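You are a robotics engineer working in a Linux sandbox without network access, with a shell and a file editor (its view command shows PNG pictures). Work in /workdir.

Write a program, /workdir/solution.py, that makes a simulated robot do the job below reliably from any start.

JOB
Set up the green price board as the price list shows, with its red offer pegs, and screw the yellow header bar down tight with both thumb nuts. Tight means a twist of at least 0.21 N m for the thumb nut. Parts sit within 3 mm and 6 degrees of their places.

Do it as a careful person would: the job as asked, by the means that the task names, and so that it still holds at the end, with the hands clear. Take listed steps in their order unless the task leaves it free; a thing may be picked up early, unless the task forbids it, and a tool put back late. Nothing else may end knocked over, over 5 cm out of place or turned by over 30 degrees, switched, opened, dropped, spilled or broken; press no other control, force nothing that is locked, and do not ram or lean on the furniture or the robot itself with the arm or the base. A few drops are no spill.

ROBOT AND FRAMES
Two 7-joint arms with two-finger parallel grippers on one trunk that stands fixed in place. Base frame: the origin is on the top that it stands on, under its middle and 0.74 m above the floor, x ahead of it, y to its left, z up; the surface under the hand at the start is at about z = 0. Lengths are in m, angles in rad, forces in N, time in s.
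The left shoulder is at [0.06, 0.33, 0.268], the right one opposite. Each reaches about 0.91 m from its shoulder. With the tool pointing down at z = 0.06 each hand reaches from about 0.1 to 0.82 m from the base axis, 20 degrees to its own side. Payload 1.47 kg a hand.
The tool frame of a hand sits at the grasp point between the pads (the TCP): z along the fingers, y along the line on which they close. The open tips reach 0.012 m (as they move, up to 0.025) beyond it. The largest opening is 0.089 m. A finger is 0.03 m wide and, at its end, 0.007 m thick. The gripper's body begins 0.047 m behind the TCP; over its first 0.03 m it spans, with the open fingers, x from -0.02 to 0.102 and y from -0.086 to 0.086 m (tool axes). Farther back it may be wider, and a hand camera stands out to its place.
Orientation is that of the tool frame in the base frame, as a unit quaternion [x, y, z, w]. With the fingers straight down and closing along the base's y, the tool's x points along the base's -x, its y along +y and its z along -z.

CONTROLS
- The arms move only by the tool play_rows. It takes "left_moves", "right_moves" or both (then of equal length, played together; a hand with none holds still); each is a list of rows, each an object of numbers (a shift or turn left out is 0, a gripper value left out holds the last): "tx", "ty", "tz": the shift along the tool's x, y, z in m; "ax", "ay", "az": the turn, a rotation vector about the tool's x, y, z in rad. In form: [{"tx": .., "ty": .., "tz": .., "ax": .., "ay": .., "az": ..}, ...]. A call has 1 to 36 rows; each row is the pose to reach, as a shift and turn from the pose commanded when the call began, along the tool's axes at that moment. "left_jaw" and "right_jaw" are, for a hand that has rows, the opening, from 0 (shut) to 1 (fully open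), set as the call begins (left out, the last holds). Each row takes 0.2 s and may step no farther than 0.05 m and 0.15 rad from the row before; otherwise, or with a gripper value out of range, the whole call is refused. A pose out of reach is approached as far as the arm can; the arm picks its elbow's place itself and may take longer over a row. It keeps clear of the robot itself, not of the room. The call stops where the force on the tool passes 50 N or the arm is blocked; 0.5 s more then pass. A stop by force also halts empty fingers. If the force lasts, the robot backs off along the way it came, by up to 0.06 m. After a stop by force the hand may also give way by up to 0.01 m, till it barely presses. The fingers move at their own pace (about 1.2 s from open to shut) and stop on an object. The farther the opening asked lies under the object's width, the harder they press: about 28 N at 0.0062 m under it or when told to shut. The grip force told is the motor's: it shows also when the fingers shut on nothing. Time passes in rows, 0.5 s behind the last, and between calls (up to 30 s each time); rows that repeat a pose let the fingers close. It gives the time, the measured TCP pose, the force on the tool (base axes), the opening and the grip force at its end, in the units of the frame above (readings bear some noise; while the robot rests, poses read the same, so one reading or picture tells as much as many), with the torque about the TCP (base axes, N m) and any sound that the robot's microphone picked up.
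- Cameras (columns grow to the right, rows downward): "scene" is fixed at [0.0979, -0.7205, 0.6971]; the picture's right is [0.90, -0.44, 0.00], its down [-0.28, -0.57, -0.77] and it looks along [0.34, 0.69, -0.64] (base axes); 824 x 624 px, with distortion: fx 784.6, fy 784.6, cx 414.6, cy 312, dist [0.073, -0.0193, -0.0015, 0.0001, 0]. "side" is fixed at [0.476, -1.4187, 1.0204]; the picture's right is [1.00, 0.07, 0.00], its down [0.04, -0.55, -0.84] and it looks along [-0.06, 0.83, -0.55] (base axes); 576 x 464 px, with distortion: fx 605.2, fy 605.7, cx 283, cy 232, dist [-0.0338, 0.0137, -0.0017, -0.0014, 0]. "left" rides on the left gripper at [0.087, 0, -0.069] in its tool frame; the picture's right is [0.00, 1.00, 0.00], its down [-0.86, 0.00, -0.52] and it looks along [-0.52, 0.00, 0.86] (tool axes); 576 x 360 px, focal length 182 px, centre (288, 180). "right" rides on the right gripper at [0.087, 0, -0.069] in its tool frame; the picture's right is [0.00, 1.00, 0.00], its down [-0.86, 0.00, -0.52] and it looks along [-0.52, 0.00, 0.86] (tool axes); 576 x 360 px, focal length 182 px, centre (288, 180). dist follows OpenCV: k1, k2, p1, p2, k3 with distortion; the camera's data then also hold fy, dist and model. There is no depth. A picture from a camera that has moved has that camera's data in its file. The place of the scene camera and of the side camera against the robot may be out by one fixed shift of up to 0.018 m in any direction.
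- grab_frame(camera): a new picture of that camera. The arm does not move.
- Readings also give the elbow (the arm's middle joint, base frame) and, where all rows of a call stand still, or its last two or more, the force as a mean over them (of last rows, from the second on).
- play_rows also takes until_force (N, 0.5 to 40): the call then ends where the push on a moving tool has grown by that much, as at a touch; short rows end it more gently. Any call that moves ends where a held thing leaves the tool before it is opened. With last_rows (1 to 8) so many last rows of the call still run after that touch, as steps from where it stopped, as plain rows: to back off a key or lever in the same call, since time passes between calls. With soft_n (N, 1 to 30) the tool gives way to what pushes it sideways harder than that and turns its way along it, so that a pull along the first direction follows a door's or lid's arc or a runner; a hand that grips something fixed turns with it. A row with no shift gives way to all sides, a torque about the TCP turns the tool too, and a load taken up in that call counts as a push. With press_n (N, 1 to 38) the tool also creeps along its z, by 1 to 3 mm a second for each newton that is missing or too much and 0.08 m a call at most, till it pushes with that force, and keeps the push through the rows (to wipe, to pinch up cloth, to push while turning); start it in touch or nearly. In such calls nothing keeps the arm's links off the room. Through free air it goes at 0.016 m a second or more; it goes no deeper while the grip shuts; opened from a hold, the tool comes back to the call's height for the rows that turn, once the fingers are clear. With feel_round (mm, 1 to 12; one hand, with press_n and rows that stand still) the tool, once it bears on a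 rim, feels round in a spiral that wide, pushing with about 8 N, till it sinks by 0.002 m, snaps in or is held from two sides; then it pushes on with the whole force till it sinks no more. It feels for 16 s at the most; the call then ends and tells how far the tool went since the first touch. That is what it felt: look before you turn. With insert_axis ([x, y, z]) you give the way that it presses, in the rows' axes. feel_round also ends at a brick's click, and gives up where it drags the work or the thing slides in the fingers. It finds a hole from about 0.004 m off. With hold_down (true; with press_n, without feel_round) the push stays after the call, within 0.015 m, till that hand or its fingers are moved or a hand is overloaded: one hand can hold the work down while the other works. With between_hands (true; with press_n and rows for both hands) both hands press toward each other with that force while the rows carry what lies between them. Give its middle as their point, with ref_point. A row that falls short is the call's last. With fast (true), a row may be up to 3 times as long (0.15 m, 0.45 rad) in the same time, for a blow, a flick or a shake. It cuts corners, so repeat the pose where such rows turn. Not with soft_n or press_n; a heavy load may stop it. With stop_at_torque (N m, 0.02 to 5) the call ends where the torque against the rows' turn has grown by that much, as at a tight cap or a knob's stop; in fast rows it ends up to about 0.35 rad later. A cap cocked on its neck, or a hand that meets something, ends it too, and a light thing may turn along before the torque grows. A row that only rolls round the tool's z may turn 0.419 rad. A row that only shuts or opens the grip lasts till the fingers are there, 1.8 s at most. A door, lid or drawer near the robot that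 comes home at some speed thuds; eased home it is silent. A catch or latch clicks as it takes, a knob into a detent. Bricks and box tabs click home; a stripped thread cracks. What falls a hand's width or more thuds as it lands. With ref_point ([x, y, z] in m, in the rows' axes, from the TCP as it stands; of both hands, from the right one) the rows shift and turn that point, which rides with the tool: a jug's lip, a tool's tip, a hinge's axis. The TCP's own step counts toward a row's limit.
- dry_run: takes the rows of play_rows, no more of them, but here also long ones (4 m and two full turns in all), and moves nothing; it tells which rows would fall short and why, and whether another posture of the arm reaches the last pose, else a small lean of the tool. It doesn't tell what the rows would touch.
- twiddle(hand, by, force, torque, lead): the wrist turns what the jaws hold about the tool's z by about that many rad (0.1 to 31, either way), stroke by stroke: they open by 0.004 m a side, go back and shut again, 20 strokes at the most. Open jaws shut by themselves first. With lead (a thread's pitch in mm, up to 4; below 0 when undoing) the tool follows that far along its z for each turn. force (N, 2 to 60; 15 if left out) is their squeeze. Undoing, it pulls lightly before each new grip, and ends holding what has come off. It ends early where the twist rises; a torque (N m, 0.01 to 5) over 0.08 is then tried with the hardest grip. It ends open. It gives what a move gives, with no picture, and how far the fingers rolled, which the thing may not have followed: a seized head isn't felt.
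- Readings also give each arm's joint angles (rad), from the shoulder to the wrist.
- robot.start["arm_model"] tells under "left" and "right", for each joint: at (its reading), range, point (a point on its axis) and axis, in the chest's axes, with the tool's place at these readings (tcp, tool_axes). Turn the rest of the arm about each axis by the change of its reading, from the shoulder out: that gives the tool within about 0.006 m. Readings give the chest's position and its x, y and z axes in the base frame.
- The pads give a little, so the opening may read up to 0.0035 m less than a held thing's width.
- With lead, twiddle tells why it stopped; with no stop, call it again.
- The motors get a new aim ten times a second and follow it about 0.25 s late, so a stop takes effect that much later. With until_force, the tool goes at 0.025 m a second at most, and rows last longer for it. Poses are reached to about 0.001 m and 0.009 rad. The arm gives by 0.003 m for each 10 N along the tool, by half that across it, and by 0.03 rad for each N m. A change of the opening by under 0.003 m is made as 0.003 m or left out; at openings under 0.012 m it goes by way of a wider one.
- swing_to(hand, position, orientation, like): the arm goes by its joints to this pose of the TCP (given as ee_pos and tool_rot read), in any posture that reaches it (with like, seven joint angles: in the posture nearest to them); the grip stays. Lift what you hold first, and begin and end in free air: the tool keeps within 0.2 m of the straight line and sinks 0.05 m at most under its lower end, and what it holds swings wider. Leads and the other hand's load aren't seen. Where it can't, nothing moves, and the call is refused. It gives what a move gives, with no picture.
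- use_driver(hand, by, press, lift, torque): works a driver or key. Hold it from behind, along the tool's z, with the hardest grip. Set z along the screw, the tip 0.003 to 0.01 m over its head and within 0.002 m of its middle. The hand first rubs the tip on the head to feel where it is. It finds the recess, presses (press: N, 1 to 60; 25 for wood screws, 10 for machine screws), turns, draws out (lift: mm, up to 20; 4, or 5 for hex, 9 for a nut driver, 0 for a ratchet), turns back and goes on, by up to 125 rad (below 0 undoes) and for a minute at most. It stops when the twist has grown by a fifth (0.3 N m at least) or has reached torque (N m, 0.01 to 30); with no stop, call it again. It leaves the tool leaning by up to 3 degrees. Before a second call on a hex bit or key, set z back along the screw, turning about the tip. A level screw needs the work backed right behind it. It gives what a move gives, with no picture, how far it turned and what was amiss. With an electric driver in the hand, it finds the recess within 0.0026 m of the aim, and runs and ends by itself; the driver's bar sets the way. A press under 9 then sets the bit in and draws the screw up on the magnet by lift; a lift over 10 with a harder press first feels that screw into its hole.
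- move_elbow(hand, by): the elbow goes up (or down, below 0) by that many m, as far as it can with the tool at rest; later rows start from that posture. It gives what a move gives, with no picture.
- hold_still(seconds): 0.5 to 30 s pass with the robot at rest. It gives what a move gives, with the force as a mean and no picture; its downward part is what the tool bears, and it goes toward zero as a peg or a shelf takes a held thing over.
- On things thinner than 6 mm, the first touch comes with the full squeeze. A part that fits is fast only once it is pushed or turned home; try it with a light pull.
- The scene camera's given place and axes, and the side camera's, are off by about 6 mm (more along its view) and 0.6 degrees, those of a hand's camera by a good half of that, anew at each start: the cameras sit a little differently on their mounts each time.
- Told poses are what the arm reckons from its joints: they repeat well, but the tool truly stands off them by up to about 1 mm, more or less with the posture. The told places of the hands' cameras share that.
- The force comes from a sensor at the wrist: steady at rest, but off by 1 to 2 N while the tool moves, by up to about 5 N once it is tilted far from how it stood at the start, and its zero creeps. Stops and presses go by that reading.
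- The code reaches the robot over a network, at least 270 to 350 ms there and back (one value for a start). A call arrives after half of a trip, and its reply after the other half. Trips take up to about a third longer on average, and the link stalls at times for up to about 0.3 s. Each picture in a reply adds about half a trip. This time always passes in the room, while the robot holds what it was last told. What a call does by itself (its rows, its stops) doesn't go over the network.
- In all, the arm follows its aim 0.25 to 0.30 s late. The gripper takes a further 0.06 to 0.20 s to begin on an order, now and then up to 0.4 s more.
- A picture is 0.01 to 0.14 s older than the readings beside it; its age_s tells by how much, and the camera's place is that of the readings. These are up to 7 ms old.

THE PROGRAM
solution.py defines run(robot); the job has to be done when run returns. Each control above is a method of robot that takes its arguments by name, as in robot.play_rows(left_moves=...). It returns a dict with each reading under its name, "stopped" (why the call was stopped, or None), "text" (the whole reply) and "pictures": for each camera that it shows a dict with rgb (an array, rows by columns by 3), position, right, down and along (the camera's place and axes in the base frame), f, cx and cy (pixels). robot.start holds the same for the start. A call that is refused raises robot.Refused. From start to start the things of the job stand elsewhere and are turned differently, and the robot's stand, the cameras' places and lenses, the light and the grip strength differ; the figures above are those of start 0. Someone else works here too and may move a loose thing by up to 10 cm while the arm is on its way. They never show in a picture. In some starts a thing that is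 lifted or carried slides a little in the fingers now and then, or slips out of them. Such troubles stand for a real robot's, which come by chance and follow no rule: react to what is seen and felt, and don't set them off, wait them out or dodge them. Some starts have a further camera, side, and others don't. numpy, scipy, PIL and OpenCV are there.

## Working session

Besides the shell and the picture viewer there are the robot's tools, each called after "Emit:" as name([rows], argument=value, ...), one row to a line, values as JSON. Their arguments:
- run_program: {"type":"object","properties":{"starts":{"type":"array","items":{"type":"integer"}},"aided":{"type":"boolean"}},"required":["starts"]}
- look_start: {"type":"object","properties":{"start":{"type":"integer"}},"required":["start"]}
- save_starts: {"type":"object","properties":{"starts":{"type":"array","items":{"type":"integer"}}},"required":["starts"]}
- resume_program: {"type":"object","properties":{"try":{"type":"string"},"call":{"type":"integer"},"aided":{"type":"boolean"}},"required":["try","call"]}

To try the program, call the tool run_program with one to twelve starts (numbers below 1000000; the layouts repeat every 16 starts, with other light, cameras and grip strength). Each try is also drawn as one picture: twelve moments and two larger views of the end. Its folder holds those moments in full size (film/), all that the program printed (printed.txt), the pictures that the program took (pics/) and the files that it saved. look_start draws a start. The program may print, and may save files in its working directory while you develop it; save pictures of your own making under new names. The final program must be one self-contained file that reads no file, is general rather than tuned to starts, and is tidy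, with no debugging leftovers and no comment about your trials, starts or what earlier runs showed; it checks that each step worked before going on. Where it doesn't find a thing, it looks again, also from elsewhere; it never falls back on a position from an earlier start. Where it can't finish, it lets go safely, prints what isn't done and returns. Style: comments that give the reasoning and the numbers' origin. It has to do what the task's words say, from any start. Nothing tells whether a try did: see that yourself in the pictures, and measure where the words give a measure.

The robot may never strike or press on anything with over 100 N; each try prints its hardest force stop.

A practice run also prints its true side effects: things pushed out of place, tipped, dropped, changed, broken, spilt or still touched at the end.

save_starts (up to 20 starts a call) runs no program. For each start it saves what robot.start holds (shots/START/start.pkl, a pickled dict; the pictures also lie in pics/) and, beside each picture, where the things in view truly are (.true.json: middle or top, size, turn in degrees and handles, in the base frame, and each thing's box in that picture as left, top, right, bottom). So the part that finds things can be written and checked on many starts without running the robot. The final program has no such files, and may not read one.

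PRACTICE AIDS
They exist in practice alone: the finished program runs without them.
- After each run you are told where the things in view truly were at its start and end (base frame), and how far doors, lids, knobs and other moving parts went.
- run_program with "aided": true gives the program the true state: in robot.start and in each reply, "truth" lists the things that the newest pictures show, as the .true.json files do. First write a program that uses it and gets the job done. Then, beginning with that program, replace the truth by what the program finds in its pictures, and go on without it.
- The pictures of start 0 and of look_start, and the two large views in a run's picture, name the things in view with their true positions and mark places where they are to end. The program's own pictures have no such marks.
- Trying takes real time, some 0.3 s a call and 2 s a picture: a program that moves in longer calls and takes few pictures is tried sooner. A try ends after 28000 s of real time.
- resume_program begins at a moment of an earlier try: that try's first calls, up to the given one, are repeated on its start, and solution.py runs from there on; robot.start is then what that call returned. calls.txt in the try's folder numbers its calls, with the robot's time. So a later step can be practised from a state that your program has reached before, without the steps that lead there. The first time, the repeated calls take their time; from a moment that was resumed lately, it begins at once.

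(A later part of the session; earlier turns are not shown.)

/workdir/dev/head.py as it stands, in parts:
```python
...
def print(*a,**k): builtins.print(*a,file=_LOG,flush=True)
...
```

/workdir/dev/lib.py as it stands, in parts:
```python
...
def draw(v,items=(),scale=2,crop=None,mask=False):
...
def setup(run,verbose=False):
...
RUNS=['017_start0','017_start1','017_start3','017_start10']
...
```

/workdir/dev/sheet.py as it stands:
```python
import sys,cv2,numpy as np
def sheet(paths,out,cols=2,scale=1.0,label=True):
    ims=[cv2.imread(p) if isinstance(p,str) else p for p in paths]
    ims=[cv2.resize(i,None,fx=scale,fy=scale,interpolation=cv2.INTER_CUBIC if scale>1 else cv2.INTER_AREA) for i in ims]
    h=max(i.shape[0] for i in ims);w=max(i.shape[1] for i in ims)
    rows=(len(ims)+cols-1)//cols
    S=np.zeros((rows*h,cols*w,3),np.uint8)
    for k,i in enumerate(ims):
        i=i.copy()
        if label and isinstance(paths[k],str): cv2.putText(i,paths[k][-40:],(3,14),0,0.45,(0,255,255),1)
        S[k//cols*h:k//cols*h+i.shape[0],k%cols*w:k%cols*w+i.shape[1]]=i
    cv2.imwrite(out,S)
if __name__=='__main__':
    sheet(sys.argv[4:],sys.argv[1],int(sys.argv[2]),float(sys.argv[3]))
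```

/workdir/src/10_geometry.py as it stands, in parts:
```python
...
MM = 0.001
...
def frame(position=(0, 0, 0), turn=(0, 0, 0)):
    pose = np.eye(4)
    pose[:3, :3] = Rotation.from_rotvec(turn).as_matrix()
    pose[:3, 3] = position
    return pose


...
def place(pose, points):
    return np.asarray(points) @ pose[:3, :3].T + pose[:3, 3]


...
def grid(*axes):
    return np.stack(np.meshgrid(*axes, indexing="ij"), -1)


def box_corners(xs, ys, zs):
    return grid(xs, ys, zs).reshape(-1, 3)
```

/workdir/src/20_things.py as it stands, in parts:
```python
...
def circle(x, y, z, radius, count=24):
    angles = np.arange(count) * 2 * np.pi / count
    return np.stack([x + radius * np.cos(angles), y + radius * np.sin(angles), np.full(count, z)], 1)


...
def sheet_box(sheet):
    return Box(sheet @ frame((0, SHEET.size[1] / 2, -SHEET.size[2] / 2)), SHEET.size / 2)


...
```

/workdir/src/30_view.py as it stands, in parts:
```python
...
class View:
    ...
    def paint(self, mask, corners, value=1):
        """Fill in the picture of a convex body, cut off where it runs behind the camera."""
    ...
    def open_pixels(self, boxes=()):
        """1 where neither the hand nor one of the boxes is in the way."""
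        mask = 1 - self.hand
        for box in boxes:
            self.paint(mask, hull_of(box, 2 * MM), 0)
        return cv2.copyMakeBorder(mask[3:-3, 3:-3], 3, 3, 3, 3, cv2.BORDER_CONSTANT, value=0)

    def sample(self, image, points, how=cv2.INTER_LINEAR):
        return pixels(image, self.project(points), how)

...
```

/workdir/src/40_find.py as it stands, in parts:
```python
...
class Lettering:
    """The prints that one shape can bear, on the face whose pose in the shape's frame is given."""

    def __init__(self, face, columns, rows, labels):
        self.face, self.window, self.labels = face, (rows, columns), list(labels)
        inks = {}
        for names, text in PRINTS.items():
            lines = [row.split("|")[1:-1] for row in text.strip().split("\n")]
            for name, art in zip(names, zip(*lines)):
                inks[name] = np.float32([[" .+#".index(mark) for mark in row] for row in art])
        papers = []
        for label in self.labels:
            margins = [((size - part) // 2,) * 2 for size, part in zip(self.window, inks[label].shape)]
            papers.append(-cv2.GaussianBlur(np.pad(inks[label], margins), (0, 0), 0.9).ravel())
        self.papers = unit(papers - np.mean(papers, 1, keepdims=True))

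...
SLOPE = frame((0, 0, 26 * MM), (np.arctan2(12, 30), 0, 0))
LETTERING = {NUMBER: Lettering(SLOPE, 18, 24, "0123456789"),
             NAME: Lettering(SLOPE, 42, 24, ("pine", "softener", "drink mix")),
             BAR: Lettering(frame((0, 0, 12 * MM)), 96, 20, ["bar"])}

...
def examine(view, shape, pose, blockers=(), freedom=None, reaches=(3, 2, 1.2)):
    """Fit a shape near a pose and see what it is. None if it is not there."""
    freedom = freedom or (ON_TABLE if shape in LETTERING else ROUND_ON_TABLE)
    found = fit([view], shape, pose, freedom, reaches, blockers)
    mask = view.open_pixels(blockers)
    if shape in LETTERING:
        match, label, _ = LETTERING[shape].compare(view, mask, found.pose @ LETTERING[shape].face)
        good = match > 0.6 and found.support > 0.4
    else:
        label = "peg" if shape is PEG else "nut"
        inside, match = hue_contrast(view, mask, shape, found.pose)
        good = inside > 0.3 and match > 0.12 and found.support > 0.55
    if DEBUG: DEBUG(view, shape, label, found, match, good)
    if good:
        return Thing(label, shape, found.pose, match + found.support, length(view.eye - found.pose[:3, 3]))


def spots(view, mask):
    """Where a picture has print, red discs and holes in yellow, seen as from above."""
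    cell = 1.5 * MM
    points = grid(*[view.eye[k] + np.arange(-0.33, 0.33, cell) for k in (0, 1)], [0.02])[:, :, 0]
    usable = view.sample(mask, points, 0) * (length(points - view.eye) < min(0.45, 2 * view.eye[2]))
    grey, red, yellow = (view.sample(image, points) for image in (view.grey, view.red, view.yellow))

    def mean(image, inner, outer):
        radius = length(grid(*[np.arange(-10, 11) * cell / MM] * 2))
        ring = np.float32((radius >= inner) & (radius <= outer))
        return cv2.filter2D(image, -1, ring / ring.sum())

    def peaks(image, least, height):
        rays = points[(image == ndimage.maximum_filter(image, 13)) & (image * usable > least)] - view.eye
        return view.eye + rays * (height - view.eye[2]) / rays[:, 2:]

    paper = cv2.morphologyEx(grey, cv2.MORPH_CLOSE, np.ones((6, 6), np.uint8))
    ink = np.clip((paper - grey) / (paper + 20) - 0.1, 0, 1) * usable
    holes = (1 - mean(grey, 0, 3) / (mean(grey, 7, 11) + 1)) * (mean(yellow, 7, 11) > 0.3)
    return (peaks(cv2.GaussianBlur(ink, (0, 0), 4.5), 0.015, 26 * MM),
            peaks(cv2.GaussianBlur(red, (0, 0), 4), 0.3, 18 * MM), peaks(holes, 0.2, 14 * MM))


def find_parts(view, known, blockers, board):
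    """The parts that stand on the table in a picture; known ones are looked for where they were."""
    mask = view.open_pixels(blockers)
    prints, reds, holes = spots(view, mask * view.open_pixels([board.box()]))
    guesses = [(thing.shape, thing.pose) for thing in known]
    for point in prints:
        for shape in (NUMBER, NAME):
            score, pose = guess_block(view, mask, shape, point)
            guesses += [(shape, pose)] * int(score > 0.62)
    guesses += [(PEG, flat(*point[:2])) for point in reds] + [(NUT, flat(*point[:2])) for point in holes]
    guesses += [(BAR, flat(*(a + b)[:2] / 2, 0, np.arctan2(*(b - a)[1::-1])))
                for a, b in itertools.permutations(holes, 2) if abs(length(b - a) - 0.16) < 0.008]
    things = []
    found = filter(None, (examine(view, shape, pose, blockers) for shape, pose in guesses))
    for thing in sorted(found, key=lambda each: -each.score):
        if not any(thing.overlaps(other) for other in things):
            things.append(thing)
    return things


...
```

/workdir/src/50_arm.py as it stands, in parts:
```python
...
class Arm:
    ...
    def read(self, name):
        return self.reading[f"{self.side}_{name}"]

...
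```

View /workdir/view/a.png

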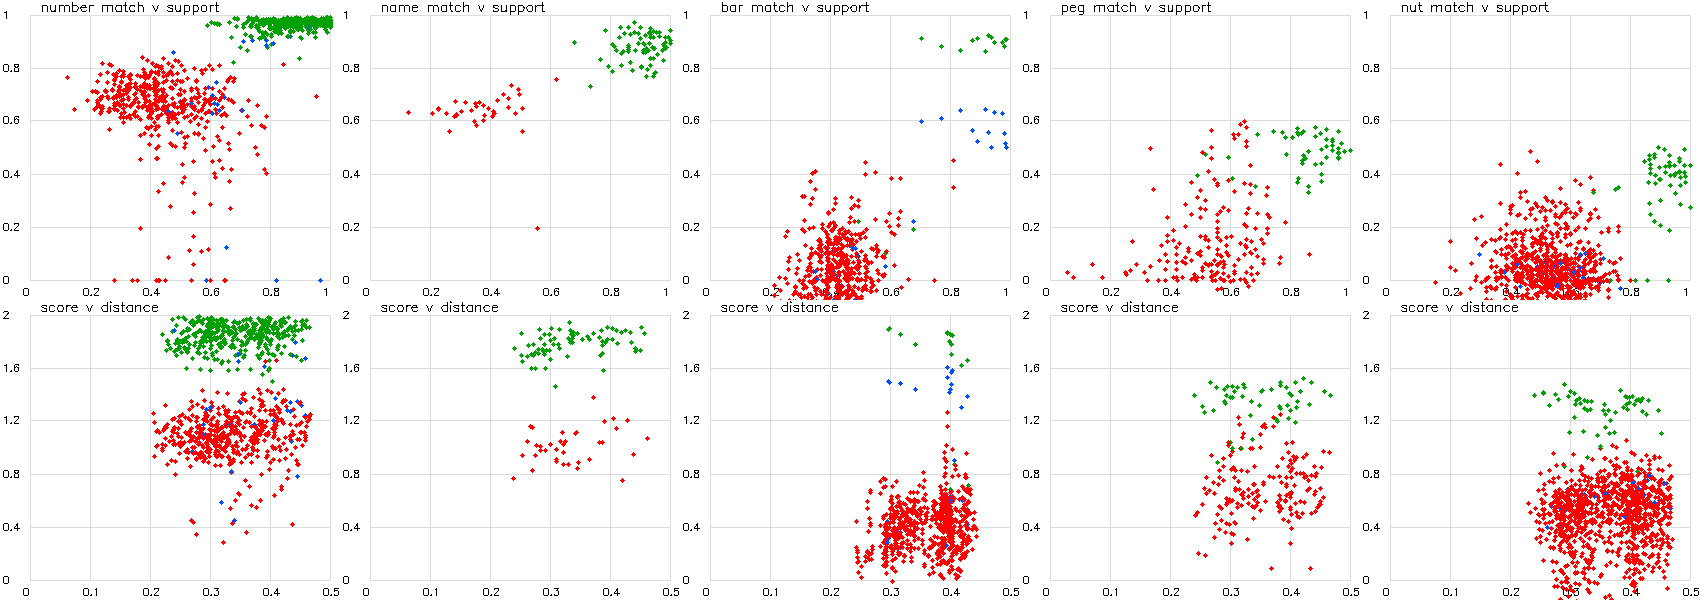

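```bash
cd /workdir && python - <<'E'
s=open('src/40_find.py').read()
s=s.replace('''    def __init__(self, face, columns, rows, labels):
        self.face, self.window, self.labels = face, (rows, columns), list(labels)
''','''    def __init__(self, face, columns, rows, labels, least):
        self.face, self.window, self.labels, self.least = face, (rows, columns), list(labels) * 2, least
''')
s=s.replace('''        for label in self.labels:
''','''        # Each print is kept sharp and blurred; else a far 9 or 0 would look most like an 8.
        for blur, label in itertools.product((0.8, 1.6), labels):
''').replace("(0, 0), 0.9).ravel()","(0, 0), blur).ravel()")
s=s.replace('''LETTERING = {NUMBER: Lettering(SLOPE, 18, 24, "0123456789"),
             NAME: Lettering(SLOPE, 42, 24, ("pine", "softener", "drink mix")),
             BAR: Lettering(frame((0, 0, 12 * MM)), 96, 20, ["bar"])}''','''# The last number is the least correlation that counts: between those of true and of chance matches.
LETTERING = {NUMBER: Lettering(SLOPE, 18, 24, "0123456789", 0.88),
             NAME: Lettering(SLOPE, 42, 24, ("pine", "softener", "drink mix"), 0.74),
             BAR: Lettering(frame((0, 0, 12 * MM)), 96, 20, ["bar"], 0.78)}''')
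s=s.replace("good = match > 0.6 and found.support > 0.4","good = match > LETTERING[shape].least and found.support > 0.55")
s=s.replace("good = inside > 0.3 and match > 0.12 and found.support > 0.55","good = inside > 0.3 and match > 0.15 and found.support > 0.65 and match + found.support > 1.08")
s=s.replace("(mean(yellow, 7, 11) > 0.3)","(mean(yellow, 7, 11) > np.median(yellow[usable > 0]) + 0.08)")
s=s.replace("found = filter(None, (examine(view, shape, pose, blockers) for shape, pose in guesses))","found = filter(None, (examine(view, shape, pose, blockers, reaches=(5, 3, 2, 1.2)[shape in LETTERING:])\n                          for shape, pose in guesses))")
s=s.replace("int(score > 0.62)","int(score > LETTERING[shape].least - 0.12)")
open('src/40_find.py','w').write(s)
E
time python dev/t_det2.py; cp view/a.png view/b.png
cat > /tmp/t.py <<'E'
import sys; sys.path.insert(0,"/workdir/dev")
from lib import *
ims=[];maps=[]
P=grid(np.arange(-.05,.85,.012),np.arange(-.75,.8,.012),np.arange(.045,.3,.025))
for r in RUNS:
    vs,T,sh,B=setup(r); free=np.zeros(P.shape[:3],bool)
    for k,v in enumerate(vs):
        rgb=cv2.GaussianBlur(v.rgb,(0,0),1.2)+6; ch=np.dstack([np.log(rgb[...,0]/rgb[...,1]),np.log(rgb[...,1]/rgb[...,2])])
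        m=v.open_pixels([sheet_box(sh)]); ring=place(B,circle(0,0,0,175,60)*MM); ok=v.sample(m,ring,0)>0
        if ok.sum()>8: tab=np.median(v.sample(ch,ring)[ok],0)
        t=((np.abs(ch-tab)<(.13,.17)).all(2)).astype(np.uint8)
        t=cv2.morphologyEx(t,cv2.MORPH_OPEN,np.ones((3,3),np.uint8)); v.paint(t,place(B,box_corners((-.1,.1),(-.109,.109),(0,.018))),1); t=cv2.erode(t*m,np.ones((3,3),np.uint8))
        free|=(v.sample(t,P,0)>0)&(P[...,2]<v.eye[2]-.02)
        if k in(2,13): im=draw(v,[],.75); im[cv2.resize(t,None,fx=.75,fy=.75,interpolation=0)>0,1]=200; ims.append(im); print(tab,end='')
    for H in(np.where((~free).any(2),P[0,0,::-1,2][np.argmax(~free[...,::-1],2)],0),np.where(free.any(2),P[0,0,:,2][np.argmax(free,2)]-.025,.3)):
        im=cv2.applyColorMap((H[::-1,::-1]/.3*255).astype(np.uint8),cv2.COLORMAP_JET); im=cv2.resize(im,None,fx=3.3,fy=3.3,interpolation=0)
        for t in T: cv2.circle(im,(int((.8-t['centre'][1])/.012*3.3),int((.85-t['centre'][0])/.012*3.3)),3,(255,255,255),-1)
        ims.append(im)
contact(ims,'view/a.png',4)
E
python /tmp/t.py
```

```text
017_start0 {'pine': 6, '1': 11, '2': 6, '0': 6, 'peg': 7, 'softener': 5, '7': 6, '5': 6, 'drink mix': 9, '3': 6, '4': 13, '9': 7, 'bar': 4, '6': 11, '8': 6, 'nut': 5}
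017_start1 {'pine': 9, '1': 12, '2': 2, '0': 6, 'peg': 11, 'softener': 3, '7': 10, '5': 3, 'drink mix': 2, '3': 2, '4': 10, '9': 3, 'bar': 2, '6': 10, '8': 4, 'nut': 6}
017_start3 {'pine': 3, '1': 11, '2': 9, '0': 12, 'peg': 10, 'softener': 9, '7': 12, '5': 7, 'drink mix': 11, '3': 10, '4': 11, '9': 9, 'bar': 4, '6': 7, '8': 5, 'nut': 9}
017_start10 {'pine': 5, '1': 15, '2': 8, '0': 9, 'peg': 5, 'softener': 7, '7': 8, '5': 10, 'drink mix': 8, '3': 7, '4': 11, '9': 10, 'bar': 2, '6': 11, '8': 10, 'nut': 3}
[0.18 0.24][0.21 0.24][0.16 0.24][0.19 0.24][0.18 0.21][0.19 0.22][0.19 0.25][0.18 0.22]
real	3m15.102s
user	5m14.452s
sys	0m3.191s
```

View /workdir/view/a.png

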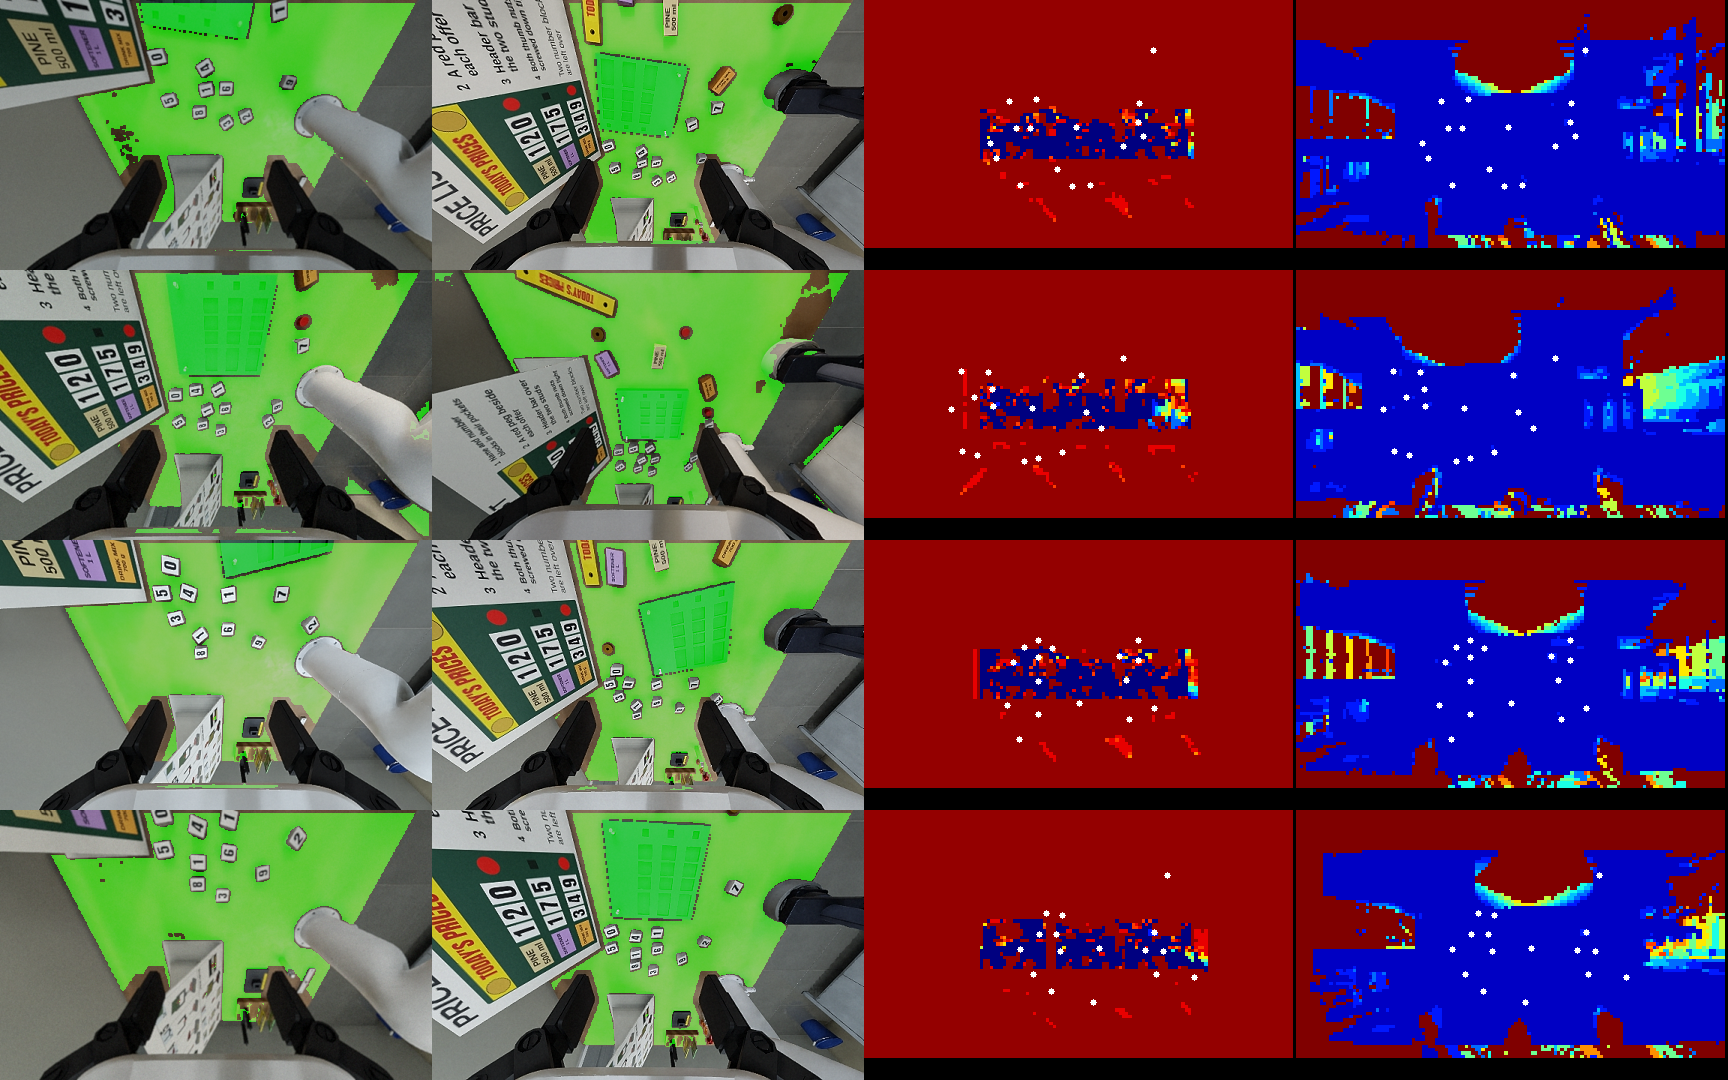

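```bash
cd /workdir && ls runs; for d in runs/014* runs/015* runs/016*; do echo == $d; ls $d | tr '\n' ' '; done; cat runs/015*/printed.txt | cut -c1-220 | head -50; cat runs/016*/printed.txt | cut -c1-220 | head -40; sed -n 1,200p dev/head.py | grep -n "def " 
```

```text
002_start8
003_start8
004_start11
005_start8
006_start24
006_start8
007_start8
008_start8
009_start8
010_start8
011_start8
012_start8
013_start8
014_start8
015_start8
016_start8
017_start0
017_start1
017_start10
017_start3
== runs/014_start8
calls.txt film film.png log.txt pics.pkl printed.txt solution.py == runs/015_start8
calls.txt film film.png log.txt pics pics.pkl printed.txt solution.py == runs/016_start8
calls.txt film film.png log.txt pics pics.pkl printed.txt solution.py 5:    def __init__(s,robot):
7:    def pose(s,h):
9:    def call(s,name,**k):
15:    def go(s,h,p,R,step=0.04,astep=0.14,**k):
24:    def pic(s,c,tag=''):
29:    def save(s):
31:def down(yaw,tilt=0.0):
35:def skew(a): return np.array([[0,-a[2],a[1]],[a[2],0,-a[0]],[-a[1],a[0],0]])
37:    def __init__(s,start,h):
43:    def fk(s,q):
50:    def ik(s,p,R,q):
64:def print(*a,**k): builtins.print(*a,file=_LOG,flush=True)
66:    def __init__(s,robot,model=None):
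68:    def call(s,name,**k):
72:    def show(s,h,r,tag):
74:    def swing(s,h,p,R):
78:    def to(s,h,p,R=None,step=0.03,astep=0.14,still=0,w=None,tag='',**k):
87:    def dz(s,h,d,**k): return s.to(h,s.cmd[h][0]+[0,0,d],**k)
88:def run(robot):
```

```bash
cd /workdir && for n in 015 016; do sed -n '/^def run/,$p' runs/${n}_start8/solution.py | cut -c1-260; done; cut -c1-200 runs/015_start8/log.txt | sed -n '1,12p;36,70p'; echo; cut -c1-200 runs/016_start8/log.txt | head -44
```

```text
def run(robot):
    x=Y(robot,pickle.load(open('/workdir/shots/8/start.pkl','rb'))); h='right'
    try: go(x,h,robot)
    finally: x.save()
def go(x,h,robot):
    def tr(n): print([(t['name'],t['centre'],t['yaw']) for t in x.r.grab_frame(camera=h)['truth'] if any(k in t['name'] for k in n)])
    def roll(a,still=0,tz=0,**k):
        n=max(1,int(np.ceil(abs(a)/0.4))); rows=[{'az':a*min(1,(i+1)/n),'tz':tz} for i in range(n+still)]
        r=x.call('play_rows',right_moves=rows,**k); x.show(h,r,'roll %.2f'%(a)); return r
    roll(0,right_jaw=0.036/0.089); roll(0,tz=-0.003); roll(-np.pi-0.2); x.pic(h,'open'); roll(0,right_jaw=0)
    for i in range(24):
        r=roll(0.08,still=3)
        if i%4==3: tr(['board'])
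        if abs(r['right_ft_torque'][2])>0.5: break
    x.pic(h,'end')
def run(robot):
    x=Y(robot,pickle.load(open('/workdir/shots/8/start.pkl','rb'))); h='right'
    try: go(x,h,robot)
    finally: x.save()
def go(x,h,robot):
    def tr(n): print([(t['name'],t['centre'],t['yaw']) for t in x.r.grab_frame(camera=h)['truth'] if any(k in t['name'] for k in n)])
    def roll(a,still=0,tz=0,**k):
        n=max(1,int(np.ceil(abs(a)/0.4))); rows=[{'az':a*min(1,(i+1)/n),'tz':tz} for i in range(n+still)]
        r=x.call('play_rows',right_moves=rows,**k); x.show(h,r,'roll %.2f'%(a)); return r
    def turn(a,step,**k):
        n=int(np.ceil(a/step)); r=x.call('play_rows',right_moves=[{'az':a*(i+1)/n} for i in range(n)],**k); x.show(h,r,'turn %s %s %s'%(a,step,k))
    roll(0,right_jaw=0.036/0.089); roll(-1.57); roll(0,right_jaw=0)
    for T,step in((0.25,0.03),(0.35,0.03),(0.45,0.03),(0.6,0.03),(0.35,0.1),(0.5,0.1)):
        turn(0.6,step,stop_at_torque=T); r=x.call('hold_still',seconds=2); x.show(h,r,'still'); roll(0,right_jaw=0.036/0.089); roll(-0.3); roll(0,right_jaw=0); tr(['board'])
    for T in(0.25,0.4,0.6):
        r=x.call('twiddle',hand=h,by=0.6,torque=T,force=60); x.show(h,r,'twiddle %s'%T); tr(['board'])
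roll 0.00 t 269.4 [200.8  97.6  55.3] F [-0.3, 0.2, 0.3] T [-0.01, -0.03, 0.0] w 0.036 0.1 q7 1.836 | None []
roll 0.00 t 270.4 [200.7  97.3  58.5] F [-0.3, -0.4, 0.7] T [0.05, -0.03, 0.0] w 0.036 0.1 q7 1.836 | None []
roll -3.34 t 273.1 [200.7  97.5  58.6] F [-0.1, -0.4, -0.1] T [0.07, -0.01, -0.01] w 0.036 0.1 q7 -1.511 | None []
roll 0.00 t 275.4 [200.7  97.3  58.6] F [0.3, -1.5, 0.3] T [0.0, -0.02, 0.0] w 0.0276 27.5 q7 -1.506 | None []
roll 0.08 t 277.0 [200.7  97.3  58.6] F [0.2, -1.0, 0.5] T [0.04, -0.03, -0.04] w 0.0276 28.2 q7 -1.429 | None []
roll 0.08 t 278.7 [200.6  97.2  58.6] F [-0.5, -0.1, 0.4] T [-0.15, -0.07, 0.11] w 0.0272 27.6 q7 -1.356 | None []
roll 0.08 t 280.4 [200.6  97.3  58.6] F [-0.2, -1.2, 1.2] T [0.05, 0.03, 0.17] w 0.0272 27.5 q7 -1.279 | None []
roll 0.08 t 282.1 [200.7  97.3  58.5] F [0.3, -0.9, 0.5] T [0.03, 0.04, 0.18] w 0.0276 28.1 q7 -1.204 | None []
[('price board', [0.288, 0.019, 0.023], 6.0)]
roll 0.08 t 284.3 [200.4  97.2  58.5] F [-0.6, -0.1, 0.3] T [0.03, 0.0, 0.16] w 0.0276 28.0 q7 -1.115 | None []
roll 0.08 t 286.0 [201.2  97.5  58.5] F [0.8, -0.6, 0.3] T [-0.02, -0.07, 0.15] w 0.0279 28.3 q7 -1.04 | None []
roll 0.08 t 287.6 [200.5  97.5  58.6] F [0.2, -3.8, 1.4] T [0.04, -0.06, 0.12] w 0.0279 27.8 q7 -0.962 | None []

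roll 0.00 t 319.8 [200.5  98.   58.4] F [-0.1, -0.4, 0.3] T [0.06, -0.02, 0.0] w 0.0364 0.1 q7 0.403 | None []
roll -1.57 t 321.7 [201.   98.   58.2] F [-0.4, 0.2, 0.1] T [-0.02, -0.08, 0.01] w 0.0364 0.1 q7 -1.164 | None []
roll 0.00 t 323.1 [200.5  97.5  58.1] F [-0.6, -1.9, 0.7] T [-0.08, -0.11, 0.01] w 0.0276 27.8 q7 -1.162 | None []
turn 0.6 0.03 {'stop_at_torque': 0.25} t 324.5 [200.4  97.6  58.1] F [-0.8, 0.0, 0.3] T [-0.02, -0.1, -0.04] w 0.0276 27.3 q7 -1.143 | stopped in row 3 (right hand): the torque grew by the amount aske
still t 327.4 [200.4  97.6  58.1] F [-0.9, -0.4, 0.6] T [0.15, -0.13, 0.14] w 0.0276 28.1 q7 -1.148 | None []
roll 0.00 t 329.4 [200.4  97.6  58.1] F [-0.8, 0.1, 0.2] T [0.0, -0.12, 0.0] w 0.0356 0.1 q7 -1.148 | None []
roll -0.30 t 330.5 [200.5  97.5  57.9] F [-0.3, -0.5, -0.2] T [0.08, -0.04, 0.01] w 0.0356 0.0 q7 -1.445 | None []
roll 0.00 t 332.2 [200.4  97.6  57.9] F [-0.1, -1.2, 0.8] T [0.17, 0.05, -0.07] w 0.0279 27.3 q7 -1.442 | None []
[('price board', [0.289, 0.019, 0.023], 6.0)]
turn 0.6 0.03 {'stop_at_torque': 0.35} t 336.0 [199.9  97.6  57.8] F [0.3, -1.0, 1.2] T [-0.05, 0.08, 0.01] w 0.0272 28.8 q7 -1.18 | stopped in row 10 (right hand): the torque grew by the amount asked
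still t 338.9 [199.9  97.6  57.8] F [0.0, -1.5, 0.7] T [0.24, 0.01, 0.11] w 0.0272 28.0 q7 -1.183 | None []
roll 0.00 t 340.1 [199.9  97.6  57.7] F [0.1, -0.7, 0.3] T [0.11, 0.02, 0.0] w 0.0364 0.1 q7 -1.183 | None []
roll -0.30 t 341.2 [200.1  97.5  57.6] F [-0.1, -0.4, -0.2] T [0.08, -0.02, 0.0] w 0.0364 0.0 q7 -1.484 | None []
roll 0.00 t 343.1 [200.   97.5  57.6] F [0.2, -1.0, 0.1] T [0.21, 0.04, -0.02] w 0.0279 28.1 q7 -1.48 | None []
[('price board', [0.289, 0.019, 0.023], 6.0)]
turn 0.6 0.03 {'stop_at_torque': 0.45} t 349.7 [199.9  97.8  57.5] F [-0.2, -0.3, 0.6] T [0.01, -0.06, 0.13] w 0.0279 27.5 q7 -0.885 | None []
still t 352.5 [199.9  97.8  57.4] F [-0.3, -0.7, 1.1] T [-0.09, -0.02, -0.05] w 0.0279 28.3 q7 -0.881 | None []
roll 0.00 t 353.8 [200.2  97.7  58.4] F [-0.4, 0.0, 0.2] T [0.01, -0.07, 0.0] w 0.036 0.1 q7 -0.881 | None []
roll -0.30 t 354.9 [200.2  97.7  58.4] F [-0.1, -0.5, 0.3] T [0.09, -0.01, 0.0] w 0.036 0.0 q7 -1.183 | None []
roll 0.00 t 356.4 [200.2  97.6  58.3] F [0.1, -0.8, 0.8] T [-0.12, -0.02, 0.01] w 0.0272 28.4 q7 -1.182 | None []
[('price board', [0.289, 0.019, 0.023], 6.0)]
turn 0.6 0.03 {'stop_at_torque': 0.6} t 362.2 [200.2  97.7  58.3] F [-0.5, 3.1, 0.4] T [0.01, -0.01, 0.36] w 0.0276 28.1 q7 -0.595 | None []
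still t 365.0 [200.2  97.7  58.3] F [-0.6, 4.3, 0.1] T [0.02, -0.04, 0.13] w 0.0276 28.1 q7 -0.59 | None []
roll 0.00 t 366.3 [200.3  97.4  58. ] F [-0.2, 0.1, 0.3] T [-0.01, -0.03, 0.01] w 0.0356 0.1 q7 -0.585 | None []
roll -0.30 t 367.4 [200.1  97.6  58. ] F [-0.6, -0.1, 0.0] T [0.02, -0.09, 0.0] w 0.0356 0.0 q7 -0.883 | None []
roll 0.00 t 368.9 [200.   97.7  58. ] F [-0.7, 1.6, -0.1] T [-0.05, -0.14, 0.02] w 0.0279 28.0 q7 -0.883 | None []
[('price board', [0.288, 0.019, 0.023], 6.0)]
turn 0.6 0.1 {'stop_at_torque': 0.35} t 371.1 [200.4  97.7  57.9] F [0.8, -1.4, 0.8] T [0.06, -0.07, 0.02] w 0.0272 27.3 q7 -0.616 | stopped in row 5 (right hand): the torque grew by the amount asked;
still t 374.0 [200.3  97.7  57.9] F [2.1, -3.2, 1.7] T [0.09, -0.07, 0.08] w 0.0272 27.9 q7 -0.618 | None []
roll 0.00 t 375.5 [199.1  97.3  57.9] F [-0.5, -0.4, 0.1] T [0.08, -0.08, 0.0] w 0.0364 0.0 q7 -0.616 | None []
roll -0.30 t 376.7 [201.3  98.   58. ] F [-0.1, -0.1, 0.1] T [0.02, -0.02, -0.01] w 0.0364 0.1 q7 -0.929 | None []
roll 0.00 t 378.2 [201.2  97.5  58. ] F [-0.5, -1.4, 0.2] T [0.09, -0.04, 0.05] w 0.0279 28.0 q7 -0.927 | None []
[('price board', [0.288, 0.019, 0.023], 6.0)]
turn 0.6 0.1 {'stop_at_torque': 0.5} t 381.2 [201.3  96.8  57.8] F [-1.3, -2.6, 0.9] T [-0.04, 0.02, 0.09] w 0.0279 27.4 q7 -0.332 | None []
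still t 384.0 [201.4  96.9  57.8] F [-1.6, -2.5, 0.4] T [-0.01, -0.07, 0.01] w 0.0279 27.5 q7 -0.33 | None []
roll 0.00 t 385.5 [201.2  98.   58. ] F [-0.2, -0.1, 0.3] T [0.03, -0.03, 0.0] w 0.036 0.1 q7 -0.328 | None []
roll -0.30 t 386.7 [201.3  97.7  58.5] F [-0.2, -0.7, 0.4] T [0.12, -0.03, -0.01] w 0.036 0.0 q7 -0.621 | None []
roll 0.00 t 388.4 [201.1  97.4  58.4] F [-0.8, -2.4, 1.0] T [0.01, 0.04, 0.0] w 0.0272 27.7 q7 -0.621 | None []
[('price board', [0.288, 0.019, 0.023], 6.0)]
twiddle 0.25 t 395.4 [201.1  97.2  58.2] F [-0.3, 0.2, -0.1] T [-0.02, -0.05, -0.01] w 0.0416 0.1 q7 -0.044 | None ['fingers rolled: 0.593', 'strokes: 1']
[('price board', [0.288, 0.019, 0.023], 6.0)]
twiddle 0.4 t 402.4 [201.3  97.3  58.2] F [-0.4, -0.5, 0.1] T [0.08, -0.06, 0.0] w 0.042 0.1 q7 0.557 | None ['fingers rolled: 0.593', 'strokes: 1']
[('price board', [0.289, 0.019, 0.023], 6.0)]
twiddle 0.6 t 409.4 [200.6  97.5  58.2] F [-0.2, 0.3, 0.1] T [-0.03, -0.04, 0.0] w 0.042 0.1 q7 1.161 | None ['fingers rolled: 0.593', 'strokes: 1']
```

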